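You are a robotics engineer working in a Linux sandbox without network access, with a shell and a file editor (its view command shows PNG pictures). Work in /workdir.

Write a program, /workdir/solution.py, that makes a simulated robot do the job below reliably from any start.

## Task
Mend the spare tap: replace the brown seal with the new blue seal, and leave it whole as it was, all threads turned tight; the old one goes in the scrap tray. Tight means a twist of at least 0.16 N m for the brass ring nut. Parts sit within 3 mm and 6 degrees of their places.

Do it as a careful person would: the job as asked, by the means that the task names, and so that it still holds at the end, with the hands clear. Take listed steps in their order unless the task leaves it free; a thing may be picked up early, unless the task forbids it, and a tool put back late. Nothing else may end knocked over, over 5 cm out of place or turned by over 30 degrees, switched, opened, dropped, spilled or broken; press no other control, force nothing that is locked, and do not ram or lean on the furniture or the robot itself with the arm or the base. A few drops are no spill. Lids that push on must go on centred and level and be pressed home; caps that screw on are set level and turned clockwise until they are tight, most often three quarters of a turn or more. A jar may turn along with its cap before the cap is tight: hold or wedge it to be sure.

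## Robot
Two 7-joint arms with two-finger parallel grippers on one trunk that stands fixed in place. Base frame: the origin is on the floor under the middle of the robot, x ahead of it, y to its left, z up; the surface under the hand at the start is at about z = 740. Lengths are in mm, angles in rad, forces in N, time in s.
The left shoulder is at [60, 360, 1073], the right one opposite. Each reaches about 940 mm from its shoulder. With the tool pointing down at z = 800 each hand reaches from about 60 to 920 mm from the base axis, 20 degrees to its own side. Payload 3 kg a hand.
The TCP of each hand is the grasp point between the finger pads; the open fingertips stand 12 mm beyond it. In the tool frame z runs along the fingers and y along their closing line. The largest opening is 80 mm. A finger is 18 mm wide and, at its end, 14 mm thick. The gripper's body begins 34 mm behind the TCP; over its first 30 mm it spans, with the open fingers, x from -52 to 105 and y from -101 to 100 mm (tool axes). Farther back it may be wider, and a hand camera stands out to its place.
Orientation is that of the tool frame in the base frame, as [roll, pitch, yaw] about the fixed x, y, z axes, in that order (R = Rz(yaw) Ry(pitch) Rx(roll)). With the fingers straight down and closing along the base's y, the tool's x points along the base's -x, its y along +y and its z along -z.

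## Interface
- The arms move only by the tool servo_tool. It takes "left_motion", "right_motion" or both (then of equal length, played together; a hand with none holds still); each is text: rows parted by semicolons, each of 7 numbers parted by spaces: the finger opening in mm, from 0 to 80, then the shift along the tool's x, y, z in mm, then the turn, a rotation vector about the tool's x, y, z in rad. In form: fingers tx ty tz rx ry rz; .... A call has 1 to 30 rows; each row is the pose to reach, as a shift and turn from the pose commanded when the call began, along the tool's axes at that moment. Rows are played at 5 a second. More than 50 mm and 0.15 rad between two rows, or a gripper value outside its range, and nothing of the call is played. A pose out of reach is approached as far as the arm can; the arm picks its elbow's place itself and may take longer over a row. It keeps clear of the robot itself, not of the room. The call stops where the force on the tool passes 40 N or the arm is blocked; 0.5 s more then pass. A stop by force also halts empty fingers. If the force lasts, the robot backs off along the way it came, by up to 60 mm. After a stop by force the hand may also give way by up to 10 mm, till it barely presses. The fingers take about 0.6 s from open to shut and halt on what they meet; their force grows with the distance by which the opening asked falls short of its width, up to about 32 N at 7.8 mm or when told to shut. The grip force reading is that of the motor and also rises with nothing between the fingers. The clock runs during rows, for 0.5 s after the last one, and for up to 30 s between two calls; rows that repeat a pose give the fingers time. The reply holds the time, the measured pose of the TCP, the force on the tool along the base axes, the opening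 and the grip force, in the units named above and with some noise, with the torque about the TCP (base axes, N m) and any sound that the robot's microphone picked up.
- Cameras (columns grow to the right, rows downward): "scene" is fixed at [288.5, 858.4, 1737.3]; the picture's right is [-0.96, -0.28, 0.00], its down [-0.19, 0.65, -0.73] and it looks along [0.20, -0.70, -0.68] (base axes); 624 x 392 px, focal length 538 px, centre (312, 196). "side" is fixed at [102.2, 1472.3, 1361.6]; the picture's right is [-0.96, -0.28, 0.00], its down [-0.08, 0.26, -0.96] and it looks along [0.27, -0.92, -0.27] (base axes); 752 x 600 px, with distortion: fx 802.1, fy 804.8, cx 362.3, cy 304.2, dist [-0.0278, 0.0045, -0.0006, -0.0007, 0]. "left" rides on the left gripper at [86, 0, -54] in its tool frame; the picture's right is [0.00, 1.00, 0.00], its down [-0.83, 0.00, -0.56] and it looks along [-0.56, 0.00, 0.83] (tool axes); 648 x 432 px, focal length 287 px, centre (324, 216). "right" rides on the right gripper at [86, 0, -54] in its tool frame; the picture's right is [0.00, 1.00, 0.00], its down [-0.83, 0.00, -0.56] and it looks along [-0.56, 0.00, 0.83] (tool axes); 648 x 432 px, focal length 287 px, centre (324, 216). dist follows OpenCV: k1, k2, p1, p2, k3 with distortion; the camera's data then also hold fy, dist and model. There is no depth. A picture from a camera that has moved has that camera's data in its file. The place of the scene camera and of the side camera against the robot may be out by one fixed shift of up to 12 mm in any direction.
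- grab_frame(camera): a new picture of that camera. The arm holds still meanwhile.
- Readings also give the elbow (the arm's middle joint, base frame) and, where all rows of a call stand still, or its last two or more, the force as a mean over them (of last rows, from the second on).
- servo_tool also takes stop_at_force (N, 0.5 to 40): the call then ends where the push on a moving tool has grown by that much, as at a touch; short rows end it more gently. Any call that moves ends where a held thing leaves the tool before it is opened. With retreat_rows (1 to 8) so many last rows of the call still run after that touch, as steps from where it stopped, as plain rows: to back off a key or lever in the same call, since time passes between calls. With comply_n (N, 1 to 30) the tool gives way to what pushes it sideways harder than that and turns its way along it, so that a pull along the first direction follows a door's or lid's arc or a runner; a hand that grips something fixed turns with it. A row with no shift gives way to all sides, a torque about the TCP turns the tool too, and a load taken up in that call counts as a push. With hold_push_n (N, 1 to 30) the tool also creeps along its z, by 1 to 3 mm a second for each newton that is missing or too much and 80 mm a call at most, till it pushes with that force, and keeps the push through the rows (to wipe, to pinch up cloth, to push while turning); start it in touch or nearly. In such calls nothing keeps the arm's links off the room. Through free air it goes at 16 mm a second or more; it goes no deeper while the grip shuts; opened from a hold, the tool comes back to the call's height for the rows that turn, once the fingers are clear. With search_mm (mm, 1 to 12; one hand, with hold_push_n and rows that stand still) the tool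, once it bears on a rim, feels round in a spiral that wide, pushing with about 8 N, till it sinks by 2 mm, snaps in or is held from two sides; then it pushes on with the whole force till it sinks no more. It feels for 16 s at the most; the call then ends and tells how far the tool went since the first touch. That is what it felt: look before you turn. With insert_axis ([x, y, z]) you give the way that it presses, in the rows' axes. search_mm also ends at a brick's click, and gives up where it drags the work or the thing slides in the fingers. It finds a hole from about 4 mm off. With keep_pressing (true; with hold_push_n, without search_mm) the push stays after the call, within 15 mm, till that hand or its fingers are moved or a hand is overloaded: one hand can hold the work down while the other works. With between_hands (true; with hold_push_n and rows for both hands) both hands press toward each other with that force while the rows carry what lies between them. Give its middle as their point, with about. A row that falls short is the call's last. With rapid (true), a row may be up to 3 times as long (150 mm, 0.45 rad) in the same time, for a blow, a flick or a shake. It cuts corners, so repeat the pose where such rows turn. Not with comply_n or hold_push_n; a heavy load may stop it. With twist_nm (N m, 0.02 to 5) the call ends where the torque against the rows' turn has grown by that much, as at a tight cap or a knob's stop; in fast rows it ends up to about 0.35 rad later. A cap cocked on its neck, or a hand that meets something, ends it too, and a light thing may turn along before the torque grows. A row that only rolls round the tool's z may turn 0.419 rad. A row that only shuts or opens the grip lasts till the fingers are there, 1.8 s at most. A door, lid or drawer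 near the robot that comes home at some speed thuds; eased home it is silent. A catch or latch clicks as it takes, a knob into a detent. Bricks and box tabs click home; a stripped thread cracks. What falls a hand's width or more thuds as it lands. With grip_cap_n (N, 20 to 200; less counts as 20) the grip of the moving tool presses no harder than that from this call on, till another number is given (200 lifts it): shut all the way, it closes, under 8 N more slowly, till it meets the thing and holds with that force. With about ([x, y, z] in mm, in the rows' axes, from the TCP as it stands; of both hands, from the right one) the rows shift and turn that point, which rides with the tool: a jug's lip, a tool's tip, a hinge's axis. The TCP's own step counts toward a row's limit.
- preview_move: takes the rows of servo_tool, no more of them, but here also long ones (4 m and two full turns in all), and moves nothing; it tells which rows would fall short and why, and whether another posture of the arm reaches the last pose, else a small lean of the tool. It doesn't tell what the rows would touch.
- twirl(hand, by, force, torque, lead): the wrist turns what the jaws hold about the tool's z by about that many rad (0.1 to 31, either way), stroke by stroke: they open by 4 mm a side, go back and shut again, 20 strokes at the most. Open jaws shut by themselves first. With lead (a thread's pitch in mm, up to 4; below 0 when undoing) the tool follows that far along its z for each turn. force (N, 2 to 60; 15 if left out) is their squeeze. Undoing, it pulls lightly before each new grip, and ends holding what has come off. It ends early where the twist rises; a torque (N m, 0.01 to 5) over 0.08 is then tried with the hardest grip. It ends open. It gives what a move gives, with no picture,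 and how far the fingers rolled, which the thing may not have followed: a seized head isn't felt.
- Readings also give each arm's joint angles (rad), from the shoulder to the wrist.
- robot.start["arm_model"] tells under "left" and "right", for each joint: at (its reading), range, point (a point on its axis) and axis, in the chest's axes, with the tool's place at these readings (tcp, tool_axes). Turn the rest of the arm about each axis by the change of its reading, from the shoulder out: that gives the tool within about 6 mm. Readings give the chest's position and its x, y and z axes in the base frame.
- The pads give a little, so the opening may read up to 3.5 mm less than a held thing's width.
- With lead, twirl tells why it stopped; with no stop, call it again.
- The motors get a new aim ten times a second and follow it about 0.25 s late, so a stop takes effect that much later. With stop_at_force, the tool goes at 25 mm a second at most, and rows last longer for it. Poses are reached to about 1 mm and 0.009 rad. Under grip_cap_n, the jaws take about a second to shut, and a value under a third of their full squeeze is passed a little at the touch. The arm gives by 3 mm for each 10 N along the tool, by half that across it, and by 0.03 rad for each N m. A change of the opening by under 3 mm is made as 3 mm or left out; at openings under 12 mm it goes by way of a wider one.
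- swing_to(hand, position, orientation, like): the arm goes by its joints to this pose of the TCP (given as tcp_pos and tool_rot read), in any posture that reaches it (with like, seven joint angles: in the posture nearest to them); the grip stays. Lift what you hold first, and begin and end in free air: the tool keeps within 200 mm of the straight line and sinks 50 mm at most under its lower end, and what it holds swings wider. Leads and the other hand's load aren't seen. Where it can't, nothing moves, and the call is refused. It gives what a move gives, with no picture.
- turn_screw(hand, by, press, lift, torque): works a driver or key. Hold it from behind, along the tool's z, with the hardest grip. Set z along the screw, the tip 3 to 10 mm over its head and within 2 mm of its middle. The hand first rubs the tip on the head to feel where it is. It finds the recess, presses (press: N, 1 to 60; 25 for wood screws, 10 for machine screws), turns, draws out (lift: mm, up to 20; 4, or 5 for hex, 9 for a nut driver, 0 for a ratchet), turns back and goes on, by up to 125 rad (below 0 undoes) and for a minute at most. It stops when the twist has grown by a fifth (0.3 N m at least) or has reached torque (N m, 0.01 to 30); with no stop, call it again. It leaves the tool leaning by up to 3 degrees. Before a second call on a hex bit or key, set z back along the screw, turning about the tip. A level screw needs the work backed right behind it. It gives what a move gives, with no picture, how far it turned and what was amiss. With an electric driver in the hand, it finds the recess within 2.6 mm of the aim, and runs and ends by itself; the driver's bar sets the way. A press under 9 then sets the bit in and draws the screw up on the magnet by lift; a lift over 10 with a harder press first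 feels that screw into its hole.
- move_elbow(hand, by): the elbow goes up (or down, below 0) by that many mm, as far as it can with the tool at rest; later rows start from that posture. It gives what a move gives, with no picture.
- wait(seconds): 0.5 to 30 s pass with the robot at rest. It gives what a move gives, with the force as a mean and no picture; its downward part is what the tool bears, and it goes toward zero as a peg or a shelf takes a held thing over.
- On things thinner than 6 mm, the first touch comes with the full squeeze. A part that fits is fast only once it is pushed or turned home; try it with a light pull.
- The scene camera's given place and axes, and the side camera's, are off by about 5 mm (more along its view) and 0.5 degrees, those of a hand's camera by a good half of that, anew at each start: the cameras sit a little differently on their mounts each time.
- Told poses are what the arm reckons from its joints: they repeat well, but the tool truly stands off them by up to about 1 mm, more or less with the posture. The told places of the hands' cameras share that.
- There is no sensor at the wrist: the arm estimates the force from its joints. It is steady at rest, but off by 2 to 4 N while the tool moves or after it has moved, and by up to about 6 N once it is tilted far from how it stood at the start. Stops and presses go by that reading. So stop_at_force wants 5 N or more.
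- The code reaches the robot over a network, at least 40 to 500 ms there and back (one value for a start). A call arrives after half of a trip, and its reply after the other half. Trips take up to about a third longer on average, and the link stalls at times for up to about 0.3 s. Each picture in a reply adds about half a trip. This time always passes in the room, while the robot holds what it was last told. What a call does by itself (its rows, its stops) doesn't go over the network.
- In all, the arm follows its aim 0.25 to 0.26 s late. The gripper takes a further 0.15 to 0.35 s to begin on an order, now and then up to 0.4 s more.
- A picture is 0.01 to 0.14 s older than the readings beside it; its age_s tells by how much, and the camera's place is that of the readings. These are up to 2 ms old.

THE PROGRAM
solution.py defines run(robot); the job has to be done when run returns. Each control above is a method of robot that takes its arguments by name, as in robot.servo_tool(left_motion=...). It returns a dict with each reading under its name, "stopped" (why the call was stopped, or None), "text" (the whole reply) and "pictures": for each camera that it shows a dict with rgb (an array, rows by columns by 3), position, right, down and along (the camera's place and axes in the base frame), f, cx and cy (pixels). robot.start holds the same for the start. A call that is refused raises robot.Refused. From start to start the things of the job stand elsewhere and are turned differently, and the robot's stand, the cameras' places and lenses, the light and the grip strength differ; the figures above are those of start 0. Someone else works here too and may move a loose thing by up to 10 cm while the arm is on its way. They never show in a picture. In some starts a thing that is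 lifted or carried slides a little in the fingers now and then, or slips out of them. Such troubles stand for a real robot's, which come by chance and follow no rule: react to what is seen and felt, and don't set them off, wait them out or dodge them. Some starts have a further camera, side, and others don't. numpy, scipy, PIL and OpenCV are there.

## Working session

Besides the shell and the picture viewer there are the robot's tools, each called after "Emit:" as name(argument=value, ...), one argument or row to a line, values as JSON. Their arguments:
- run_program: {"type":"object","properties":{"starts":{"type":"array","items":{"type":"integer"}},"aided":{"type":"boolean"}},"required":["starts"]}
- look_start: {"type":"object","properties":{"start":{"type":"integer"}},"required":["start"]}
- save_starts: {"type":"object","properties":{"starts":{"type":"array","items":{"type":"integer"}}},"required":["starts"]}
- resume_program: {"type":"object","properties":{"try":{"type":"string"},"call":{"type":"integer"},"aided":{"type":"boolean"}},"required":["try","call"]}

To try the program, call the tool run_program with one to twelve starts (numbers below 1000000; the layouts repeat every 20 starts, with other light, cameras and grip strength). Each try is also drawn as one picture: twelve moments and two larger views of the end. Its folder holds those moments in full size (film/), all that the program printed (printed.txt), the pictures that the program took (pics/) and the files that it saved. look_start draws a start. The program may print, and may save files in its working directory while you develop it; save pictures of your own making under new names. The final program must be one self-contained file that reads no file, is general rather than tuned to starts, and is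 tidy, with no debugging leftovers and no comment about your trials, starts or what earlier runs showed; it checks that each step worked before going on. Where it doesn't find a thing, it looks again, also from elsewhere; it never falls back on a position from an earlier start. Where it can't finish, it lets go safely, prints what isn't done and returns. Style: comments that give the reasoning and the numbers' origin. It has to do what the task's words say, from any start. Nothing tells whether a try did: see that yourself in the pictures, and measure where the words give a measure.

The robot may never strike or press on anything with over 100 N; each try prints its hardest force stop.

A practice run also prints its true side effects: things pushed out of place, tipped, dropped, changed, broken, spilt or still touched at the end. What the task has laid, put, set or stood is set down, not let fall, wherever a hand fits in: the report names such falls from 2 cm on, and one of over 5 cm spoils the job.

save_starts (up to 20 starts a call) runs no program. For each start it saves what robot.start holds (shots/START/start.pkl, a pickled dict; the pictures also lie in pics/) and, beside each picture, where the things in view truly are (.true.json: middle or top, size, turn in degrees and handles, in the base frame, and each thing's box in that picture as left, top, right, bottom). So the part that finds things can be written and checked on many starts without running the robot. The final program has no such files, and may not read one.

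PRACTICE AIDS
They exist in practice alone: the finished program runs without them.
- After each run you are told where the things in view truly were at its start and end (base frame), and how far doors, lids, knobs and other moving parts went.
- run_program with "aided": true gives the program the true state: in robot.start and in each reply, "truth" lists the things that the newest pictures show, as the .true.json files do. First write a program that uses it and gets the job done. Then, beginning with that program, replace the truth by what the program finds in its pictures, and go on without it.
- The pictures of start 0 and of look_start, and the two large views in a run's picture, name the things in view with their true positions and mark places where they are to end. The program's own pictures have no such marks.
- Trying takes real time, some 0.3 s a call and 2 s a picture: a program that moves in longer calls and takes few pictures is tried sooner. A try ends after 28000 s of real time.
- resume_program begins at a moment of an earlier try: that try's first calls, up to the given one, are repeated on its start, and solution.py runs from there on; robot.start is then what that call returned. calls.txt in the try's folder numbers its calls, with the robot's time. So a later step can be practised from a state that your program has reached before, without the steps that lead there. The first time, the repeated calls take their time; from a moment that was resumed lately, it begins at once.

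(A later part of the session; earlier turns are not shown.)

```bash
cd /workdir && cat dev/spy.py dev/mk.py dev/p1.py dev/lib.py dev/kin.py dev/ev.py; ls; ls runs* | tail -30
```

```text
# ======================= development wrapper (not part of the program) =======================
import sys as _sys, pickle as _pickle, inspect as _inspect, traceback as _tb, re as _re
np.set_printoptions(precision=1, suppress=True, linewidth=200)
_run, _Job = run, Job
_S = dict(n=0, truth={}, log=[], job=None, t=0, states={})
_NAMES = {'handle': 'chrome handle', 'dome': 'dome cover', 'ring nut': 'ring nut', 'slip ring': 'slip ring', 'spout': 'swivel spout', 'brown seal': 'brown seal', 'blue seal': 'blue seal'}
def _true(name):
    t = [v for k, v in _S['truth'].items() if _NAMES[name] in k]
    if not t: return None
    t = t[0]; c = np.array(t['centre'], float)
    b = c - {'handle': 37.2, 'spout': 78.2}.get(name, 0) * toward(t['yaw']) - UP * {'handle': 18.3, 'spout': 41, 'dome': 12, 'ring nut': 8.5}.get(name, 4)
    return b, t['tilt'], t['yaw']
def _stack():
    f = _sys._getframe(2); out = []
    while f:
        n = f.f_code.co_name
        if n not in ('call', 'play', 'go', 'run', 'attempt', '<listcomp>', '<genexpr>', '<module>', 'f', '_resume') and f.f_code.co_filename == _stack.__code__.co_filename: out.append(n)
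        f = f.f_back
    return '/'.join(out[::-1])
class _Spy:
    def __init__(s, robot, trace): s.r, s.trace, s.start, s.Refused = robot, trace, robot.start, robot.Refused
    def __getattr__(s, tool):
        def f(**kw):
            r = getattr(s.r, tool)(**kw); _S['n'] += 1; where = _stack(); job = _S['job']
            t = r.get('truth') or []
            if isinstance(t, dict): t = t.get('things', t)
            now = {x['name']: x for x in t}
            if tool == 'grab_frame':
                _S['truth'].update(now); h = getattr(job, kw['camera'], None)
                _S['log'].append(dict(n=_S['n'], tag=where, cam=kw['camera'], truth=now, at=h and h.at, axes=h and h.axes, gap=h and h.gap, mount=h and h.mount, shift=h.shift if h and h.shifts else None, tap=job.tap, load=h and h.load and (h.load[0].name, tuple(h.held))))
                print(_S['n'], where, 'PIC', kw['camera'], file=s.trace)
            elif 'left_tcp_pos' in r:
                side = kw.get('hand') or ('left' if 'left_motion' in kw else 'right'); _S['t'] = r['time']
                ex = [x for x in r['text'].split('\n') if x and not x.startswith(('left', 'right', 'chest', 'time', 'stopped', 'stops so'))]
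                opts = {k: v for k, v in kw.items() if not k.endswith('motion') and k != 'hand'}
                a = Rotation.from_matrix(Rotation.from_euler('xyz', r[side + '_tool_rot']).as_matrix() @ FINGERS_DOWN).as_euler('ZXY', degrees=True)
                print(_S['n'], where, side[0], 't%.0f' % r['time'], np.array(r[side + '_tcp_pos']) - (job.tap if job.tap is not None else 0), a, 'F', np.array(r[side + '_force']), 'Tz', r[side + '_torque'][2], 'gap', r[side + '_finger_gap'], opts or '', _re.sub(r'stopped in row (\d+) \(\w+ hand\): ', r'r\1 ', r['stopped'] or '')[:70], ex or '', file=s.trace)
            s.trace.flush()
            return r
        return f
class Job(_Job):
    def __init__(s, robot):
        _S['job'] = s; _Job.__init__(s, robot)
    def attempt(s, name, step):
        _S['states'][_S['n']] = (name, _dump(s))
        print('##', _S['n'], name, file=_S['trace'])
        return _Job.attempt(s, name, step)
def _dump(s):
    hands = {h.side: dict(aim=h.aim.tolist(), angles=h.angles.tolist(), opening=float(h.opening), shift=h.shift.tolist() if h.shifts else None, mount=h.mount.tolist()) for h in (s.left, s.right)}
    P = lambda p: p and (p.base.tolist(), p.frame.tolist(), float(p.score))
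    return dict(hands=hands, tap=None if s.tap is None else s.tap.tolist(), peg=P(s.peg), home={k: P(v) for k, v in s.home.items()}, where={k: P(v) for k, v in s.where.items()}, lost=sorted(s.lost), spots=[x.tolist() for x in s.spots])
def _load(s, d):
    P = lambda p: p and Pose(np.array(p[0]), np.array(p[1]), p[2])
    s.tap = np.array(d['tap']); s.peg = P(d['peg']); s.home = {k: P(v) for k, v in d['home'].items()}; s.where = {k: P(v) for k, v in d['where'].items()}; s.lost = set(d['lost']); s.spots = [np.array(x) for x in d['spots']]
    for h in (s.left, s.right):
        e = d['hands'][h.side]; h.aim, h.angles, h.opening, h.mount = np.array(e['aim']), np.array(e['angles']), e['opening'], np.array(e['mount']); h.shifts = [np.array(e['shift'])] * 5 if e['shift'] else []
_check = Hand.check_load
def _cl(h):
    before = h.held; n = _S['n']; _check(h); t = _true(h.load[0].name); A = level(h.angles[0]); p = h.held
    print('     load', h.load[0].name, 'moved', A.T @ (p.base - before.base), 'axis', np.degrees(A.T @ p.axis)[:2], 'head %.1f score %.2f base z %.1f' % (p.heading, p.score, p.base[2]), ('ERR %s true tilt %s yaw %s' % (A.T @ (p.base - t[0]), t[1], t[2])) if t and n != _S['n'] else '', file=_S['trace'])
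_cl.__name__ = 'check_load'; Hand.check_load = _cl
class _Tee:
    def __init__(s, *f): s.f = f
    def write(s, x):
        for f in s.f: f.write(x)
    def flush(s): pass
RESUME = None
def run(robot):
    out = _sys.stdout; _S['trace'] = tr = open('trace.txt', 'w'); _sys.stdout = _Tee(out, tr)
    try:
        spy = _Spy(robot, tr)
        if RESUME is None: _run(spy)
        else: _resume(spy)
    except Exception: _tb.print_exc(file=_sys.stdout)
    finally:
        print('t=%.0f calls=%d' % (_S['t'], _S['n'])); _sys.stdout = out; tr.close(); _pickle.dump(_S['log'], open('log.pkl', 'wb')); _pickle.dump(_S['states'], open('states.pkl', 'wb'))
def _resume(spy):
    n, name, state, last = RESUME; _S['n'] = n
    job = Job(spy); _load(job, state)
    if 'experiment' in globals(): return experiment(job, spy)
    steps = job.steps(); names = [s[0] for s in steps]
    for s in steps[names.index(name):names.index(last) + 1 if last else None]:
        if not job.attempt(*s): print('FAILED', s[0]); break
# mk.py            -> final program;  mk.py spy -> with logging;  mk.py RUN STEPWORDS [LASTWORDS|experiment.py] -> resume build
import sys,glob,pickle
src=''.join(open(f).read() for f in sorted(glob.glob('/workdir/src/*.py')))
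a=sys.argv[1:]
if a: src+=open('/workdir/dev/spy.py').read()
if len(a)>1:
    st=pickle.load(open(glob.glob('/workdir/runs/'+a[0]+'*/states.pkl')[0],'rb'))
    n,(name,state)=[(n,s) for n,s in st.items() if a[1] in s[0]][0]
    last=None
    if len(a)>2 and a[2].endswith('.py'): src+=open(a[2]).read()
    elif len(a)>2: last=a[2]
    src+='RESUME = %r\n'%((n,name,state,last),); print('call',n,name)
compile(src,'solution.py','exec'); open('/workdir/solution.py','w').write(src)
PARTS = dict(handle=(888, 758.4, 58), dome=(860, 755.6, 76), nut=(860, 756, 70), slip=(851, 755, 70))
def run(robot):
    import sys
    out = sys.stdout; sys.stdout = f = open('out.txt', 'w')
    try: run2(robot)
    finally: sys.stdout = out; f.close(); print(open('out.txt').read()[-150:])
def run2(robot):
    g = Rig(robot); L, R = g.L, g.R
    try: job(g, L, R); print('END')
    except Dropped:
        print('DROPPED')
        for h in (L, R): h.pic('drop')
        g.pic('scene', 'drop')
def held(g, h, name, tag):
    h.pic(name + ':' + tag); t = g.tr(name)
    print('   %-7s %-8s in hand' % (name, tag), attitude([h.angles()[0], 0, 0]).T @ (np.array(t['centre']) - h.at), 'tilt', t['tilt'], 'yaw', t['yaw'], 'gap', h.read('finger_gap'), h.read('finger_force'))
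def job(g, L, R):
    L.go([480, 330, 1100], 0, 20, 0, gap=70); L.pic('survey'); L.go(gap=20, rest=1); L.pic('fingers')
    R.go([620, -130, 1100], 0, 20, 0, gap=70); R.pic('survey'); g.pic('scene', 'survey'); R.go(gap=20, rest=1); R.pic('fingers')
    tap = g.c('dome') * [1, 1, 0]; print('tap', tap, 'blue', g.c('blue seal'), 'tray', np.array(g.truth['scrap']['top'], float))
    dot = tap + UP * 897
    for yaw, tilt, d in ((0, 0, 200), (0, 0, 150), (180, 0, 150), (90, 0, 150)):
        R.look(dot, d, yaw, tilt, gap=70); R.pic('dot')
    spots = {n: tap + [-150, y, 0] for n, y in zip(PARTS, (-320, -245, -170, -100))}
    for name, (z, zt, op) in PARTS.items():
        R.go(tap + UP * 940, 90, 0, 0, gap=op); R.pic(name + ':above')
        R.to_z(z + 20); R.go(tap + UP * z, step=4, stop_at_force=8); R.pic(name + ':open')
        if name == 'nut':
            for k in range(3):
                r = R.twirl(by=-20, force=20, torque=1.0, lead=-1.5)
                if r['stopped']: break
            R.grip(0); held(g, R, name, 'off')
            R.to_z(900, step=10); R.go(tap + UP * 915); R.go(yaw=90, tilt=0, roll=0)
        else:
            f0 = R.force; R.grip(0); R.show('grip'); print('   dF', R.force - f0); held(g, R, name, 'grip')
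            R.by([0, 0, 20], step=4); R.to_z(915, step=10)
        held(g, R, name, 'lifted')
        R.to_z(935); R.go(spots[name] + UP * 935); R.to_z(zt + 12); held(g, R, name, 'carried')
        R.to_z(zt - 8, step=3, stop_at_force=6); R.show('set')
        R.grip(op); R.by([0, 0, 60]); R.pic(name + ':parked'); print('   parked', g.c(name) - spots[name], g.tr(name)['tilt'])
        R.to_z(940)
    # spout
    sy = g.tr('swivel')['yaw']; gp = tap + 62 * heading(sy)
    R.go(gp + UP * 940, sy, 0, 0, gap=45); R.pic('swivel:above')
    R.to_z(865); R.to_z(839, step=4, stop_at_force=8); R.pic('swivel:open'); R.grip(0); R.show('grip'); held(g, R, 'swivel', 'grip')
    R.go(gp + UP * 845, tilt=-2.5); R.to_z(905, step=5); R.to_z(945, step=10); held(g, R, 'swivel', 'lifted')
    peg = tap + [80, -180, 0]; pp = peg + 63.2 * heading(200)
    R.go(pp + UP * 945, 200); held(g, R, 'swivel', 'carried'); R.to_z(870); held(g, R, 'swivel', 'peg1'); R.to_z(832); held(g, R, 'swivel', 'peg2'); centre(g, R, peg)
    seat(g, R, 790, 796); R.show('on peg'); held(g, R, 'swivel', 'pegged')
    if R.at[2] > 812: return
    zp = R.at[2]
    R.grip(45); R.by([0, 0, 70]); R.pic('swivel:parked'); print('   parked', g.c('swivel') - peg, g.tr('swivel')['yaw'], g.tr('swivel')['tilt'])
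    R.to_z(950); R.go(tap + [-130, -280, 980], 30, 0)
    # brown seal
    Y = 105; fw = heading(Y + 180)
    L.go(tap - 120 * fw + UP * 1000, Y, 45, 0, gap=62); L.go(tap - 5 * fw + UP * 930, Y, 60); L.pic('brown:above')
    L.to_z(860); L.pic('brown:near'); L.to_z(825, step=10); L.to_z(806.5, step=3, stop_at_force=6); L.show('at seal'); L.pic('brown:open')
    f0 = L.force; L.grip(0); L.show('grip'); print('   dF', L.force - f0); held(g, L, 'brown', 'grip')
    L.to_z(877, step=6); held(g, L, 'brown', 'up')
    L.by(-8 * fw, step=4); L.to_z(860, step=2, stop_at_force=5); L.grip(60); held(g, L, 'brown', 'hung')
    L.go(tap - 7 * fw + UP * 845, step=4, stop_at_force=6); L.grip(0); held(g, L, 'brown', 'regrip')
    L.go(tap - 5.5 * fw + UP * 862, step=4); L.to_z(902, step=4); held(g, L, 'brown', 'lifted'); L.to_z(925)
    tray = np.array(g.truth['scrap']['top'], float) * [1, 1, 0]
    L.go(tray + UP * 900, tilt=20); held(g, L, 'brown', 'carried'); tray = np.array(g.truth['scrap']['top'], float) * [1, 1, 0]
    L.go(tray + UP * 785); L.to_z(745, step=3, stop_at_force=6); L.show('set'); L.grip(58); L.by([0, 0, 80]); L.pic('brown:parked')
    print('   brown in tray', g.c('brown') - tray, g.tr('brown')['tilt'])
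    L.to_z(950); L.go([480, 380, 1080], 0, 20)
    # blue seal
    b = g.c('blue seal') * [1, 1, 0]
    by = blue_yaw(b, tap); print('yaw', by)
    R.go(b + UP * 950, by, 0, gap=66); R.pic('blue:above'); b = g.c('blue seal'); print('blue', b, g.tr('blue seal')['tilt'])
    R.go(b + UP * 60); R.pic('blue:near'); b = g.c('blue seal'); R.go(b + UP * 35); R.to_z(b[2] + 9, step=3, stop_at_force=6); R.pic('blue:open')
    R.grip(0); R.show('grip'); held(g, R, 'blue seal', 'grip')
    R.to_z(920, step=20); held(g, R, 'blue seal', 'lifted')
    R.go(tap + UP * 920, -90); held(g, R, 'blue seal', 'carried')
    R.to_z(900); R.to_z(880, step=3, rest=4); held(g, R, 'blue seal', 'round')
    for k in range(3):
        ok = R.to_z(855, step=2, stop_at_force=6); R.show('down'); held(g, R, 'blue seal', 'down')
        if R.at[2] < 858: break
        R.play([[0, 0, 0, 0, 0, 0, 0]] * 5, hold_push_n=5, search_mm=4); R.show('search'); R.sync(); held(g, R, 'blue seal', 'searched')
        if R.at[2] < 858: R.go([*R.at[:2], 855], -90, 0, 0); break
    else: return
    c = R.p - UP * 10.5
    for th in (20, 44, 68, 60): R.go(c - attitude([-90, 0, th]) @ [0, 0, 9.5], tilt=th, turn=3)
    held(g, R, 'blue seal', 'leant')
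    R.to_z(798, step=3, stop_at_force=6); R.show('seat')
    R.grip(60); R.to_z(930, step=15); R.pic('blue:done'); print('   blue', g.c('blue seal') - tap, g.tr('blue seal')['tilt'])
    # spout back
    R.go(tap + [0, -100, 960], tilt=0); R.go(pp + UP * 950, 200, 0, gap=45); R.pic('swivel:search'); print('   found', g.c('swivel') - peg, g.tr('swivel')['yaw'])
    R.to_z(zp + 60); R.pic('swivel:near'); R.to_z(zp + 20); R.to_z(790, step=4, stop_at_force=8); R.grip(0); held(g, R, 'swivel', 'regrip')
    R.by([0, 0, 40], step=5); R.to_z(945); held(g, R, 'swivel', 'lifted2')
    R.go(tap + 63.2 * heading(145) + UP * 945, 145, -3.5); held(g, R, 'swivel', 'back'); R.to_z(902, step=10); held(g, R, 'swivel', 'hover'); centre(g, R, tap)
    seat(g, R, 837, 841); R.show('spout down'); held(g, R, 'swivel', 'seat')
    if R.at[2] > 845: return
    R.grip(45); R.to_z(940); R.pic('swivel:done'); print('   spout', g.c('swivel') - tap, g.tr('swivel')['yaw'], g.tr('swivel')['tilt'])
    for name in list(PARTS)[::-1]:
        z, zt, op = PARTS[name]
        R.go(spots[name] + UP * 940, 90, 0, 0, gap=op); R.pic(name + ':search')
        c = g.c(name) * [1, 1, 0] + (37 * heading(g.tr(name)['yaw'] + 180) if name == 'handle' else 0); print('   found', name, c - spots[name], g.tr(name)['yaw'])
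        if np.linalg.norm(c - spots[name]) < 2: c = spots[name]
        R.go(c + UP * (zt + 50)); R.pic(name + ':near'); R.to_z(zt + 15); R.to_z(zt, step=4, stop_at_force=8); R.grip(0); held(g, R, name, 'regrip')
        R.to_z(935, step=20); R.go(tap + UP * 935); R.to_z(915); held(g, R, name, 'hover')
        seat(g, R, z, z + dict(nut=7, dome=3, handle=4, slip=2)[name]); R.show('touch'); held(g, R, name, 'seat')
        if name == 'nut':
            if R.at[2] > 868: return
            for k in range(3):
                r = R.twirl(by=25, force=20, torque=0.3, lead=1.5); R.pic('nut:tight'); print('   nut', g.c('nut'), g.tr('nut')['yaw'], 'spout', g.tr('swivel')['yaw'])
                if r['stopped']: break
        elif name in ('dome', 'handle'):
            if R.at[2] > z + 5: return
            R.push(25); R.go(R.at + UP * 0.5); R.sync()
        R.grip(op); R.to_z(940); R.resync(); R.pic(name + ':done'); print('   done', name, g.c(name) - tap, g.tr(name)['yaw'], g.tr(name)['tilt'])

def blue_yaw(b, tap):
    pts = [(x, y * 47, 12) for x in (-9, 9) for y in (-1, 1)] + [(x, y * 59, -22) for x in (-9, 9) for y in (-1, 1)]
    pts += [(x, y, -34) for x in (-20, 20) for y in range(-100, 101, 10)] + [(x, y, -45) for x in (-31, 31) for y in range(-100, 101, 10)] + [(-52, y, -44) for y in (-18, 0, 18)] + [(x, y, -51) for x in (80, 106) for y in (-13, 13)]
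    best = None
    for yaw in range(-90, 91, 15):
        P = np.array([*b[:2], 765]) + np.array(pts) @ attitude([yaw, 0, 0]).T - tap
        d1 = np.where(P[:, 2] < 780, np.maximum(abs(P[:, 0]) - 50, abs(P[:, 1]) - 73), 99)
        d2 = np.where(P[:, 2] < 890, np.hypot(P[:, 0], P[:, 1]) - 29, 99)
        sc = min(d1.min(), d2.min(), 20) - 0.01 * abs(yaw + 90)
        if best is None or sc > best[0]: best = sc, yaw
    return best[1]

def centre(g, R, p):
    t = g.tr('swivel'); e = (p - (np.array(t['centre']) - 78.2 * heading(t['yaw']))) * [1, 1, 0]
    print('   centre', e); R.by(e)

def seat(g, R, z, ok):
    for k in range(3):
        R.to_z(z - 8, step=3, stop_at_force=6); print('   touch', R.at, R.force)
        if R.at[2] < ok: return True
        R.play([[0, 0, 0, 0, 0, 0, 0]] * 5, hold_push_n=8, search_mm=4); R.show('search'); R.sync()
        if R.at[2] < ok: return True
import numpy as np, cv2, pickle
from scipy.spatial.transform import Rotation as Rot
np.set_printoptions(precision=2, suppress=True, linewidth=200)
DOWN = np.diag([-1.0, 1.0, -1.0])
UP = np.array([0, 0, 1.0])
def attitude(a):
    return Rot.from_euler('ZXY', a, degrees=True).as_matrix() @ DOWN
def heading(a): return np.array([np.cos(np.radians(a)), np.sin(np.radians(a)), 0])
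class Dropped(Exception): pass
class Rig:
    def __init__(s, robot):
        s.robot, s.last, s.log, s.truth = robot, robot.start, [], {}
        s.note(robot.start)
        s.L, s.R = Hand(s, 'left'), Hand(s, 'right')
    def note(s, r):
        t = r.get('truth') or []
        if isinstance(t, dict): t = t.get('things', t)
        for x in t: s.truth[x['name']] = x
        return {x['name']: x for x in t}
    def tr(s, name):
        k = [n for n in s.truth if name in n][0]
        return s.truth[k]
    def c(s, name): return np.array(s.tr(name)['centre'], float)
    def pic(s, cam, tag):
        r = s.robot.grab_frame(camera=cam); t = s.note(r)
        s.log.append(dict(tag=tag, cam=cam, truth=t, read={k: v for k, v in s.last.items() if k.startswith(('left_', 'right_', 'time'))}))
        pickle.dump(s.log, open('log.pkl', 'wb'))
        return r['pictures'][cam]
class Hand:
    def __init__(s, rig, side):
        s.rig, s.side = rig, side
        s.gap = s.read('finger_gap'); s.sync()
    def read(s, key): return s.rig.last[s.side + '_' + key]
    @property
    def at(s): return np.array(s.read('tcp_pos'), float)
    @property
    def axes(s): return Rot.from_euler('xyz', s.read('tool_rot')).as_matrix()
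    @property
    def force(s): return np.array(s.read('force'), float)
    def angles(s):
        a = Rot.from_matrix(s.axes @ DOWN).as_euler('ZXY', degrees=True)
        near = getattr(s, 'a', None)
        near = np.degrees(0.45 - s.read('joint angles')[6]) if near is None else near[0]
        a[0] = near + (a[0] - near + 180) % 360 - 180
        return a
    def sync(s): s.p, s.a = s.at, s.angles()
    def show(s, tag=''):
        l = s.rig.last
        ex = [x for x in l['text'].split('\n') if not x.startswith(('left', 'right', 'chest', 'time', 'stopped'))]
        print('%-12s t=%.0f' % (tag, l['time']), s.at, s.angles(), 'F', s.force, 'gap', s.read('finger_gap'), s.read('finger_force'), (l['stopped'] or '')[:90], ex or '')
    def play(s, rows, **kw):
        txt = '; '.join(' '.join('%.4f' % v for v in r) for r in rows)
        r = s.rig.last = s.rig.robot.servo_tool(**{s.side + '_motion': txt}, **kw); s.rig.note(r)
        return r
    def go(s, p=None, yaw=None, tilt=None, roll=None, gap=None, step=35, turn=7.5, rest=0, **kw):
        if gap is not None: s.gap = gap
        p1 = s.p if p is None else np.array(p, float)
        a1 = np.array([o if n is None else n for o, n in zip(s.a, (yaw, roll, tilt))], float)
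        while True:
            p0, a0, R0 = s.p, s.a, attitude(s.a)
            n = int(max(1, np.ceil(np.linalg.norm(p1 - p0) / step), np.ceil(np.linalg.norm(a1 - a0) / turn)))
            m = min(n, 30 - rest, 22 if np.linalg.norm(a1 - a0) > 165 else 30)
            rows = [[s.gap, *(R0.T @ (p1 - p0) * k / n), *Rot.from_matrix(R0.T @ attitude(a0 + (a1 - a0) * k / n)).as_rotvec()] for k in range(1, m + 1)]
            r = s.play(rows + rows[-1:] * rest, **kw)
            s.p, s.a = p0 + (p1 - p0) * m / n, a0 + (a1 - a0) * m / n
            if r['stopped']:
                if 'stop_at_force' in kw and 'as much as was asked' in r['stopped']:
                    d = (p1 - p0) / max(1e-6, np.linalg.norm(p1 - p0)); s.p = p0 + d * ((s.at - p0) @ d)
                else:
                    s.sync(); s.show('STOP')
                if 'left the tool' in r['stopped']: raise Dropped()
                return False
            if np.linalg.norm(s.at - s.p) > 3 or abs(s.angles() - s.a).max() > 3:
                s.show('OFF %s' % (s.at - s.p))
                if np.linalg.norm(s.force) < 6 and np.linalg.norm(s.at - s.p) > 6 or abs(s.angles() - s.a).max() > 3:
                    print(r['text']); s.sync(); return False
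            if m == n: return True
    def by(s, d, **kw): return s.go(s.p + np.array(d, float), **kw)
    def to_z(s, z, **kw): return s.go([*s.p[:2], z], **kw)
    def resync(s):
        s.p, s.a = s.at, s.angles()
    def grip(s, gap):
        s.go(gap=gap, rest=2); return s.read('finger_gap')
    def pic(s, tag): return s.rig.pic(s.side, tag)
    def look(s, target, dist, yaw, tilt, **kw):
        R = attitude([yaw, 0, tilt])
        return s.go(np.array(target, float) - R @ (np.array([86, 0, -54.0]) + dist * np.array([-0.562, 0, 0.827])), yaw, tilt, 0, **kw)
    def twirl(s, **kw):
        r = s.rig.last = s.rig.robot.twirl(hand=s.side, **kw); s.rig.note(r); s.a = None; s.sync(); s.gap = s.read('finger_gap'); s.show('twirl')
        return r
    def push(s, f, n=8):
        r = s.play([[s.gap, 0, 0, 0, 0, 0, 0]] * n, hold_push_n=f); s.show('push%d' % f)
        s.p = s.at - UP * f * 0.55
        return r
import numpy as np, pickle
from scipy.spatial.transform import Rotation as Rot
from scipy.optimize import least_squares
S=pickle.load(open('/workdir/shots/0/start.pkl','rb'))
def fk(q, side='right', pts=False):
    m=S['arm_model'][side]
    R=np.eye(3); t=np.array(S['chest position'],float); out=[]
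    for qi,a,p,ax in zip(q,m['at'],m['point'],m['axis']):
        p=np.array(p); ax=np.array(ax)/np.linalg.norm(ax)
        out.append(R@p+t)
        Ri=Rot.from_rotvec(ax*(qi-a)).as_matrix()
        t=t+R@(p-Ri@p); R=R@Ri
    P=R@np.array(m['tcp'])+t; T=R@np.array(m['tool_axes']).T
    return (P,T,out) if pts else (P,T)
def ik(p,R,q0,side='right',margin=0.05):
    rg=np.array(S['arm_model'][side]['range'])
    lo,hi=rg[:,0]+margin,rg[:,1]-margin
    q0=np.clip(q0,lo+1e-3,hi-1e-3)
    def f(q):
        P,T=fk(q,side)
        return np.r_[P-p,300*Rot.from_matrix(T@R.T).as_rotvec(),0.3*(q-q0)]
    s=least_squares(f,q0,bounds=(lo,hi),max_nfev=60)
    return s.x,np.linalg.norm(s.fun[:6])
def Rz(a): return Rot.from_rotvec([0,0,a]).as_matrix()
def Ry(a): return Rot.from_rotvec([0,a,0]).as_matrix()
DOWN=np.diag([-1.0,1,-1])
def down(yaw=0.0, pitch=0.0): return Rz(np.radians(yaw)) @ Ry(-np.radians(pitch)) @ DOWN
import sys,time; sys.path.insert(0,'/workdir/dev')
from data import *; from shapes import *
exec(open('/workdir/src/a_head.py').read()+open('/workdir/src/b_vision.py').read()+open('/workdir/src/c_find.py').read())
SH={k:Shape(*v) for k,v in SH.items()}
cal=pickle.load(open('/workdir/dev/cal.pkl','rb'))
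def hd(a): return np.array([np.cos(np.radians(a)),np.sin(np.radians(a)),0])
def true_base(l,name):
    t=tr(l,name+' seal' if name=='blue' else name)
    if t is None: return None
    c=np.array(t['centre'],float)
    if name=='handle': return c-37.2*hd(t['yaw'])-[0,0,18.3]
    if name=='swivel': return c-78.2*hd(t['yaw'])-[0,0,41]
    return c-[0,0,HT[name]/2]
LOGS={d:fixed(run(d)) for d in RUNS}
def items(name,tags):
    for d,L in LOGS.items():
        for l in L:
            k=l['tag'].split(':')
            if len(k)==2 and k[0].startswith(name) and k[1] in tags and true_base(l,name) is not None:
                yield d,l,View(loadpic(l['file']),l['off'],cal[d][0] if l['cam']=='right' else np.zeros(6))
def draw(v,shape,p,size=150,sc=2):
    P,T,_=outline(shape,p,v.eye); px=v.project(p.base+P); c=px.mean(0).astype(int)
    im=cv2.resize(np.pad(v.rgb[:,:,::-1],((200,200),(200,200),(0,0)))[c[1]+200-size//2:c[1]+200+size//2,c[0]+200-size//2:c[0]+200+size//2].astype(np.uint8),None,fx=sc,fy=sc,interpolation=cv2.INTER_CUBIC)
    for q in px: cv2.circle(im,tuple(np.round((q-c+size//2+0.5)*sc-0.5).astype(int).tolist()),1,(0,255,0),-1)
    return im

def tap_of(d):
    for l in LOGS[d]:
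        t=tr(l,'dome')
        if t is not None: return np.array(t['centre'],float)*[1,1,0]
def view_of(d,l): return View(loadpic(l['file']),l['off'],cal[d][0] if l['cam']=='right' else np.zeros(6))
def sheet(ims,n=7,f='/tmp/m.png'):
    ims=list(ims)
    while len(ims)%n: ims.append(ims[0]*0)
    cv2.imwrite(f,np.vstack([np.hstack(ims[i:i+n]) for i in range(0,len(ims),n)]))
dev
pics
runs
shots
solution.py
src
start0
027_start1
028_start1
029_start1
030_start1
031_start1
032_start1
033_start1
034_start1
035_start2
035_start3
036_start2
037_start2
038_start2
039_start2
040_start4
040_start5
040_start6
040_start7
040_start8
040_start9
041_start10
041_start11
041_start12
041_start13
041_start14
041_start15
041_start7
041_start9
042_start11
042_start4
```

```bash
cd /workdir && grep -n "##" runs/042_start4/trace.txt; awk 'NR>=60 && NR<=175' runs/042_start4/trace.txt | cut -c1-210
```

```text
1:## 0 find the tap
25:## 23 take off the handle
40:## 36 take off the dome
54:## 48 take off the ring nut
107:## 99 take off the slip ring
121:## 111 take off the spout
155:## 138 put the brown seal in the scrap tray
54 take_off/fetch/draw_off/unscrew/feel r t95 [  0.6  -0.3 860.1] [-140.1    0.1   -0.1] F [ 0.8 -1.  -0.3] Tz 0.01 gap 49.0 {'stop_at_force': 8} r3 the force on the tool changed by as much as was asked; the co
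55 take_off/fetch/draw_off/unscrew r t96 [  0.6  -0.3 860.1] [-140.1    0.1   -0.1] F [ 0.9 -0.8 -0.2] Tz 0.0 gap 49.0   
56 take_off/fetch/draw_off/unscrew/fingers r t97 [  0.5  -0.3 860.1] [-140.1    0.1   -0.1] F [ 0.5 -0.7 -0.3] Tz -0.03 gap 69.1   
57 take_off/fetch/draw_off/unscrew/travel r t102 [  0.8  -0.4 860. ] [57.8  0.3  0.2] F [0.9 1.8 0.9] Tz -0.04 gap 69.1   
58 take_off/fetch/draw_off/unscrew/travel r t106 [ -0.5   0.1 860.8] [-60.1  -0.    0.2] F [1.3 1.8 1.3] Tz -0.09 gap 69.1   
59 take_off/fetch/draw_off/unscrew/grasp/feel r t107 [ -0.4   0.  860.9] [-59.8  -0.    0.1] F [1.5 1.8 1.2] Tz -0.08 gap 69.1 {'stop_at_force': 8}  
60 take_off/fetch/draw_off/unscrew/grasp/fingers r t109 [ -0.    0.3 860.9] [-59.8   0.1   0.1] F [1.1 1.6 0.8] Tz -0.12 gap 49.3   
61 take_off/fetch/draw_off/unscrew r t114 [  0.6  -1.4 861.4] [102.5  -0.    0. ] F [ 2.9 -3.4 -0.6] Tz -0.07 gap 49.3   
62 take_off/fetch/draw_off/unscrew r t118 [  1.3   0.1 861.9] [-139.5   -0.     0.3] F [6.2 1.8 0. ] Tz -0.05 gap 49.3   
63 take_off/fetch/draw_off/unscrew/feel r t119 [  1.3   0.1 861.9] [-139.5   -0.     0.3] F [ 3.9 -1.   1.2] Tz -0.03 gap 49.3 {'stop_at_force': 8} r3 the force on the tool changed by as much as was asked; the 
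64 take_off/fetch/draw_off/unscrew r t120 [  1.3   0.1 861.9] [-139.5   -0.     0.3] F [ 6.3  1.4 -0.1] Tz -0.05 gap 49.3   
65 take_off/fetch/draw_off/unscrew/fingers r t121 [  1.3   0.1 862. ] [-139.3   -0.     0.3] F [0.9 0.5 1. ] Tz -0.08 gap 69.1   
66 take_off/fetch/draw_off/unscrew/travel r t127 [ -0.4   0.3 861.6] [57.9  0.2  0.1] F [ 0.7  1.4 -0.3] Tz 0.04 gap 69.1   
67 take_off/fetch/draw_off/unscrew/travel r t130 [ -0.2  -0.1 861.9] [-60.7  -0.1   0. ] F [-0.1  0.8 -0.4] Tz -0.04 gap 69.1   
68 take_off/fetch/draw_off/unscrew/grasp/feel r t131 [ -0.4   0.1 861.8] [-60.5  -0.1   0. ] F [ 0.   1.4 -1.2] Tz -0.06 gap 69.1 {'stop_at_force': 8}  
69 take_off/fetch/draw_off/unscrew/grasp/fingers r t134 [ -0.    0.3 862. ] [-60.4   0.    0. ] F [6.  2.2 0.6] Tz -0.03 gap 49.0   
70 take_off/fetch/draw_off/unscrew r t139 [  0.7  -1.2 862.6] [102.2  -0.    0.1] F [ 4.6 -0.9  1.2] Tz -0.02 gap 49.0   
71 take_off/fetch/draw_off/unscrew r t142 [  1.2   0.2 863.3] [-139.9    0.1    0.1] F [ 9.4  2.5 -2.6] Tz -0.1 gap 49.0   
72 take_off/fetch/draw_off/unscrew/feel r t144 [  1.2   0.2 863.3] [-139.8    0.     0.3] F [ 5.6  2.6 -1. ] Tz -0.07 gap 49.0 {'stop_at_force': 8} r3 the force on the tool changed by as much as was asked; the 
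73 take_off/fetch/draw_off/unscrew r t144 [  1.2   0.2 863.3] [-139.8   -0.     0.4] F [ 8.3  2.7 -1.6] Tz -0.06 gap 49.0   
74 take_off/fetch/draw_off/unscrew/fingers r t146 [  1.2   0.3 863.3] [-139.7    0.     0.3] F [-1.7 -0.4  0.3] Tz -0.04 gap 69.1   
75 take_off/fetch/draw_off/unscrew/travel r t152 [ -1.   -0.1 863. ] [57.5  0.2  0.2] F [-0.5  1.   0. ] Tz 0.01 gap 69.1   
76 take_off/fetch/draw_off/unscrew/travel r t155 [ -1.4   0.  862.7] [-60.4   0.1   0.1] F [ 0.1 -0.5 -1.2] Tz -0.02 gap 69.1   
77 take_off/fetch/draw_off/unscrew/grasp/feel r t156 [ -1.3   0.  862.7] [-60.2  -0.    0.1] F [ 0.1 -0.7 -1.3] Tz -0.03 gap 69.1 {'stop_at_force': 8}  
78 take_off/fetch/draw_off/unscrew/grasp/fingers r t158 [ -0.1   0.7 863. ] [-60.2   0.2  -0.1] F [ 4.3  1.2 -0.9] Tz -0.07 gap 49.3   
79 take_off/fetch/draw_off/unscrew r t163 [  0.8  -1.6 863.6] [101.7   0.1   0.1] F [ 6.9 -1.6 -0.8] Tz 0.06 gap 49.3   
80 take_off/fetch/draw_off/unscrew r t167 [  1.4   0.4 864.3] [-140.5    0.1    0.3] F [12.9  3.3  0.2] Tz -0.11 gap 49.3   
81 take_off/fetch/draw_off/unscrew/feel r t168 [  1.3   0.4 864.4] [-140.4   -0.1    0.4] F [ 7.1  1.3 -0.2] Tz -0.11 gap 49.3 {'stop_at_force': 8} r3 the force on the tool changed by as much as was asked; the 
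82 take_off/fetch/draw_off/unscrew r t169 [  1.3   0.4 864.4] [-140.3   -0.1    0.3] F [11.2  3.3 -1.5] Tz -0.13 gap 49.3   
83 take_off/fetch/draw_off/unscrew/fingers r t171 [  1.3   0.4 864.4] [-140.3   -0.1    0.3] F [ 1.3 -0.3  0.2] Tz -0.1 gap 68.4   
84 take_off/fetch/draw_off/unscrew/travel r t176 [ -2.4  -0.1 864. ] [57.4  0.2  0.2] F [ 1.6 -0.6 -0.5] Tz -0.03 gap 68.4   
85 take_off/fetch/draw_off/unscrew/travel r t180 [ -1.4  -0.4 864. ] [-60.3  -0.1   0.3] F [ 1.2 -1.4  1.7] Tz 0.12 gap 68.4   
86 take_off/fetch/draw_off/unscrew/grasp/feel r t181 [ -2.5  -0.2 864. ] [-60.1  -0.1   0.3] F [ 2.3 -0.8  2.5] Tz 0.13 gap 68.4 {'stop_at_force': 8}  
87 take_off/fetch/draw_off/unscrew/grasp/fingers r t182 [ -0.4   1.4 864.7] [-60.3   0.3   0. ] F [5.2 2.3 2.2] Tz 0.06 gap 48.6   
88 take_off/fetch/draw_off/unscrew r t188 [  0.9  -2.4 865.4] [101.6   0.2   0. ] F [ 9.6 -0.9 -0.2] Tz 0.05 gap 48.6   
89 take_off/fetch/draw_off/unscrew r t191 [  1.5   0.7 865.8] [-140.3    0.1    0.6] F [10.3  3.   1.2] Tz -0.05 gap 48.6   
90 take_off/fetch/draw_off/unscrew/feel r t192 [  1.1   0.7 867.7] [-140.     0.1    0.3] F [ 2.8 -0.2 -0.3] Tz -0.07 gap 48.6 {'stop_at_force': 8} r3 the force on the tool changed by as much as was asked; the 
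91 take_off/fetch/draw_off/unscrew/feel r t194 [  1.    1.1 874.6] [-140.1    0.1    0.3] F [-0.8  1.1 -1.6] Tz -0.07 gap 48.6 {'stop_at_force': 8}  
92 take_off/fetch/draw_off r t196 [  0.6   0.  903.7] [-140.1    0.1    0.3] F [ 2.7 -0.4 -1.3] Tz -0.02 gap 48.6   
93 take_off/fetch/draw_off/rise r t197 [  0.1   0.5 945.3] [-140.1    0.1    0.3] F [ 0.6  0.5 -1.2] Tz -0.04 gap 48.6   
94 take_off/set_down/travel r t201 [-149.5 -169.6  944.5] [90.1 -0.2  0.2] F [ 2.5  1.8 -0.2] Tz -0.07 gap 48.6   
95 take_off/set_down/_cl/check_load/view PIC right
     load ring nut moved [0. 0. 0.] axis [0.2 0.5] head 150.4 score 0.56 base z 927.9 ERR [-0.3  0.   0.4] true tilt 1 yaw -102.0
96 take_off/set_down/carry/travel r t203 [-148.2 -170.6  776.1] [89.9 -0.1 -0.1] F [ 0.7  1.5 -0.8] Tz 0.03 gap 48.6   
97 take_off/set_down/lower/feel r t206 [-147.8 -171.3  757.1] [89.9 -0.  -0.1] F [-0.1  0.7  0. ] Tz -0.02 gap 48.6 {'stop_at_force': 6} r9 the force on the tool changed by as much as was asked; the commande 
98 take_off/set_down/release/fingers r t207 [-147.5 -170.1  757.2] [89.9 -0.  -0.1] F [ 0.2 -0.6  0.1] Tz -0.03 gap 68.8   
99 take_off/set_down/release/rise r t210 [-149.2 -170.8  944.9] [89.9 -0.  -0.1] F [ 0.2 -0.3 -0.2] Tz 0.05 gap 68.8   
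## 99 take off the slip ring
100 take_off/fetch/draw_off/travel r t212 [  1.2   0.1 946.6] [145.2  -0.1   0.3] F [0.7 2.2 1.4] Tz -0.09 gap 68.8   
101 take_off/fetch/draw_off/travel r t213 [  0.8   0.6 870.5] [145.   -0.3   0.4] F [1.4 0.9 3.1] Tz -0.03 gap 68.8   
102 take_off/fetch/draw_off/grasp/feel r t215 [  1.2   0.7 850.2] [145.   -0.2   0.4] F [0.5 0.4 1.8] Tz 0.05 gap 68.8 {'stop_at_force': 8}  
103 take_off/fetch/draw_off/grasp/fingers r t217 [  0.9   0.1 850. ] [145.   -0.1   0.4] F [ 1.5 -0.4  1.3] Tz 0.03 gap 49.7   
104 take_off/fetch/draw_off r t220 [  0.7   0.6 901.8] [145.   -0.1   0.4] F [-0.2  0.9 -1.6] Tz -0.16 gap 49.7   
105 take_off/fetch/draw_off/rise r t222 [  0.4   0.2 944.4] [144.9  -0.1   0.3] F [1.4 1.7 1.1] Tz -0.06 gap 49.7   
106 take_off/set_down/travel r t224 [-148.8  -95.   943.8] [90.  -0.3 -0.1] F [ 2.1  0.1 -1. ] Tz -0.09 gap 49.7   
107 take_off/set_down/_cl/check_load/view PIC right
     load slip ring moved [0. 0. 0.] axis [-0.5  0.2] head -55.0 score 0.56 base z 929.8 ERR [ 0.1  0.3 -0.2] true tilt 2 yaw -136.0
108 take_off/set_down/carry/travel r t226 [-149.9  -93.9  773.8] [90.  -0.5  0.1] F [1.9 0.7 0.7] Tz -0.12 gap 49.7   
109 take_off/set_down/lower/feel r t228 [-148.8  -95.   754.4] [90.  -0.5  0.2] F [ 0.  -1.2  1.3] Tz -0.07 gap 49.7 {'stop_at_force': 6} r9 the force on the tool changed by as much as was asked; the commande 
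110 take_off/set_down/release/fingers r t230 [-148.8  -94.9  754.4] [90.  -0.5  0.2] F [ 0.  -1.1  1.3] Tz -0.07 gap 69.8   
111 take_off/set_down/release/rise r t232 [-149.7  -95.1  944.9] [89.9 -0.5  0.1] F [ 0.9 -0.1 -0.6] Tz 0.02 gap 69.8   
## 111 take off the spout
112 take_off_spout/fetch/lift_spout/travel r t234 [-50.6  36.  945.4] [145.2   0.2   0. ] F [ 0.7 -0.4 -0.4] Tz 0.1 gap 44.6   
113 take_off_spout/fetch/lift_spout/travel r t236 [-50.   36.  880.4] [145.   -0.    0.1] F [0.9 1.  0.1] Tz 0.02 gap 44.6   
114 take_off_spout/fetch/lift_spout/view PIC right
115 take_off_spout/fetch/lift_spout/travel r t237 [-51.6  35.1 864.4] [146.   -0.    0.1] F [0.5 1.2 1.1] Tz -0.04 gap 44.6   
116 take_off_spout/fetch/lift_spout/grasp/feel r t239 [-51.1  34.3 839.8] [145.9  -0.    0.1] F [0.8 0.5 0.1] Tz 0.03 gap 44.6 {'stop_at_force': 8}  
117 take_off_spout/fetch/lift_spout/grasp/fingers r t241 [-51.1  34.2 838.8] [145.9   0.1   0.1] F [1.1 0.8 0.4] Tz -0.02 gap 18.7   
118 take_off_spout/fetch/lift_spout/_cl/check_load/view PIC right
     load spout moved [0. 0. 0.] axis [0.  0.3] head 146.1 score 0.20 base z 799.2 ERR [-0.  -0.9  2.2] true tilt 2 yaw 146.0
119 take_off_spout/fetch/lift_spout r t244 [-51.3  34.1 841.4] [145.9  -0.    0.1] F [ 0.9  1.6 -3. ] Tz -0.08 gap 18.7   
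120 take_off_spout/fetch/lift_spout r t247 [-51.2  33.8 900.5] [145.9  -0.    0.1] F [ 0.5 -2.4 -2.7] Tz -0.04 gap 18.7   
121 take_off_spout/fetch/lift_spout/rise r t248 [-51.2  33.6 944.6] [145.9  -0.1   0.1] F [ 0.7  0.  -3.4] Tz 0.01 gap 18.7   
122 take_off_spout/park_spout/hang_spout/carry/travel r t250 [  24.6 -200.7  944.5] [-160.5    0.3    0.2] F [-0.2  1.1 -1.6] Tz -0.11 gap 18.7   
123 take_off_spout/park_spout/hang_spout/thread_on/_cl/check_load/view PIC right
     load spout moved [-0.7  0.5 -0.1] axis [ 1.2 -0.1] head -160.2 score 0.74 base z 904.9 ERR [-1.2  0.4  1.9] true tilt 3 yaw -160.0
124 take_off_spout/park_spout/hang_spout/thread_on/carry/travel r t253 [  25.4 -199.3  828.7] [-160.3    0.3   -0.8] F [ 1.   1.6 -3.6] Tz -0.05 gap 18.7   
125 take_off_spout/park_spout/hang_spout/thread_on/carry/travel r t254 [  24.9 -201.1  828.8] [-160.3    0.2   -0.9] F [ 0.2  0.7 -2.7] Tz -0.07 gap 18.7   
126 take_off_spout/park_spout/hang_spout/thread_on/lower/feel r t255 [  24.7 -201.1  824.5] [-160.3    0.2   -0.9] F [-0.5  1.2 -0.4] Tz -0.02 gap 18.7 {'stop_at_force': 6} r3 the force on the tool changed by a
127 take_off_spout/park_spout/hang_spout/thread_on/lower/feel r t256 [  24.6 -201.1  824.2] [-160.3    0.2   -0.9] F [-0.8  1.5 -1.9] Tz 0.0 gap 18.7 {'stop_at_force': 6} r3 the force on the tool changed by as 
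128 take_off_spout/park_spout/hang_spout/thread_on/_cl/check_load/view PIC right
     load spout moved [-1.  -0.5  1. ] axis [0.9 0. ] head -159.8 score 0.71 base z 784.4 ERR [-1.2 -0.1  1.4] true tilt 2 yaw -160.0
129 take_off_spout/park_spout/hang_spout/thread_on/search r t263 [  17.6 -202.6  803.4] [-160.     0.5    1.5] F [ 2.8  0.4 -0.7] Tz -0.01 gap 18.7 {'hold_push_n': 8, 'search_mm': 4} r5 it sank and bears again,
130 take_off_spout/park_spout/hang_spout/_cl/check_load/view PIC right
     load spout moved [-3.7  0.5  7.2] axis [10.2 -0.7] head -160.4 score 0.63 base z 773.4 ERR [-6.7 -0.1 14.4] true tilt 11 yaw -160.0
131 take_off_spout/park_spout/hang_spout r t266 [  22.  -201.3  816.6] [-159.9    0.5  -10.1] F [ 6.   0.2 -3.3] Tz -0.12 gap 18.7   
132 take_off_spout/park_spout/hang_spout/lower/feel r t268 [  21.9 -201.6  795.9] [-159.9    0.5  -10.2] F [ 1.9 -0.2 -2. ] Tz -0.19 gap 18.7 {'stop_at_force': 6} r10 the force on the tool changed by as much as
133 take_off_spout/park_spout/hang_spout/_cl/check_load/view PIC right
     load spout moved [-3.3 -0.5  4.9] axis [ 3.8 -0.3] head -159.8 score 0.54 base z 757.8 ERR [-2.8 -0.5  3.8] true tilt 3 yaw -160.0
134 take_off_spout/park_spout/hang_spout r t270 [  23.6 -200.6  801.6] [-159.8    0.6  -15.3] F [ 1.4 -2.3 -4.6] Tz -0.21 gap 18.7   
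135 take_off_spout/park_spout/hang_spout/lower/feel r t272 [  23.3 -200.4  794.6] [-159.8    0.6  -15.4] F [ 1.4 -0.5 -3. ] Tz -0.12 gap 18.7 {'stop_at_force': 6} r4 the force on the tool changed by as much as 
136 take_off_spout/park_spout/hang_spout/_cl/check_load/view PIC right
     load spout moved [-1.   0.4  1.7] axis [-0.9 -0.5] head -159.7 score 0.61 base z 752.5 ERR [ 0.4 -0.4 -1.5] true tilt 1 yaw -160.0
137 take_off_spout/park_spout/hang_spout/release/fingers r t275 [  23.4 -200.4  794.7] [-159.8    0.6  -15.4] F [0.1 0.6 0.5] Tz -0.12 gap 44.6   
138 take_off_spout/park_spout/hang_spout/release/rise r t277 [  23.1 -201.4  945.9] [-159.8    0.6  -15.3] F [-0.9  1.5 -0.5] Tz 0.06 gap 44.6   
## 138 put the brown seal in the scrap tray
139 scrap_old_seal/take_off_old_seal/clear_away/travel r t282 [-123.9 -276.9  978.4] [37.3 -0.2 -0.6] F [ 0.6  0.8 -0.5] Tz 0.07 gap 44.6   
140 scrap_old_seal/take_off_old_seal/clear_away/travel r t283 [-129.7 -280.1  980. ] [30.  -0.2 -0.1] F [-0.5  0.6 -0.9] Tz -0.08 gap 44.6   
141 scrap_old_seal/take_off_old_seal/travel l t287 [ -32.5  114.6 1001.1] [104.7   0.1  45. ] F [ 0.6 -0.3 -1.2] Tz -0.11 gap 61.9   
142 scrap_old_seal/take_off_old_seal/travel l t288 [ -1.2   5.4 930.3] [104.6  -0.2  59.8] F [ 2.7  1.1 -1.5] Tz -0.32 gap 61.9   
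143 scrap_old_seal/take_off_old_seal/travel l t290 [ -1.4   4.5 831.8] [104.7   0.   60.3] F [ 1.8  1.3 -0.9] Tz -0.15 gap 61.9   
144 scrap_old_seal/take_off_old_seal/grasp/feel l t292 [ -1.1   4.4 806.5] [104.7   0.   60.3] F [ 2.7  1.  -3. ] Tz -0.4 gap 61.9 {'stop_at_force': 8}  
145 scrap_old_seal/take_off_old_seal/grasp/fingers l t294 [ -0.8   4.3 806.6] [104.7  -0.   60.3] F [ 4.6 -1.8 -1.8] Tz -0.22 gap 49.7   
146 scrap_old_seal/take_off_old_seal l t297 [ -1.5   4.6 877.7] [104.7  -0.   60.3] F [ 2.7  0.4 -4.4] Tz -0.43 gap 49.3   
147 scrap_old_seal/take_off_old_seal/travel l t299 [ -2.6  12.5 876.7] [104.6   0.   60.3] F [ 2.2 -0.8 -1.8] Tz -0.26 gap 49.3   
148 scrap_old_seal/take_off_old_seal/feel l t300 [ -2.7  13.  874.9] [104.7  -0.   60.3] F [ 0.8  0.4 -1.1] Tz -0.18 gap 49.3 {'stop_at_force': 5} r3 the force on the tool changed by as much as was asked; the c
149 scrap_old_seal/take_off_old_seal/fingers l t301 [ -2.8  13.  874.9] [104.7  -0.   60.3] F [ 0.7  0.2 -1.6] Tz -0.18 gap 60.5   
150 scrap_old_seal/take_off_old_seal/travel l t302 [ -2.2   8.8 864.1] [104.7  -0.   60.3] F [ 1.6 -0.1 -1.3] Tz -0.11 gap 60.5   
151 scrap_old_seal/take_off_old_seal/grasp/feel l t304 [ -2.4   8.6 849.3] [104.7  -0.   60.3] F [ 2.   0.1 -2.2] Tz -0.16 gap 60.5 {'stop_at_force': 8}  
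152 scrap_old_seal/take_off_old_seal/grasp/fingers l t306 [ -2.2   8.8 849.1] [104.7  -0.   60.3] F [ 1.4  1.2 -2.2] Tz -0.1 gap 49.7   
153 scrap_old_seal/take_off_old_seal l t308 [ -1.9   8.7 861.5] [104.9   0.   60.1] F [-0.7  5.5 -7.1] Tz -0.2 gap 49.7   
154 scrap_old_seal/take_off_old_seal l t311 [ -1.    5.5 904.4] [104.9  -0.   60.3] F [ 1.6  0.1 -3.3] Tz -0.21 gap 23.0   
155 scrap_old_seal/take_off_old_seal/rise l t312 [ -1.5   5.4 945.2] [104.9  -0.   60.3] F [ 1.2  0.5 -1.4] Tz -0.19 gap 22.7   
156 scrap_old_seal/look_for_tray/look_down/travel l t314 [  8.9 199.4 990.6] [105.2  -0.1  21.7] F [ 2.7  0.  -0.9] Tz -0.09 gap 22.7   
Trying to put the brown seal in the scrap tray: the left hand cannot reach its goal.
157 let_go/set_down/travel l t316 [-14.5 171.1 986. ] [137.9   0.   21.9] F [ 0.9 -1.  -2.2] Tz -0.01 gap 22.7   
```

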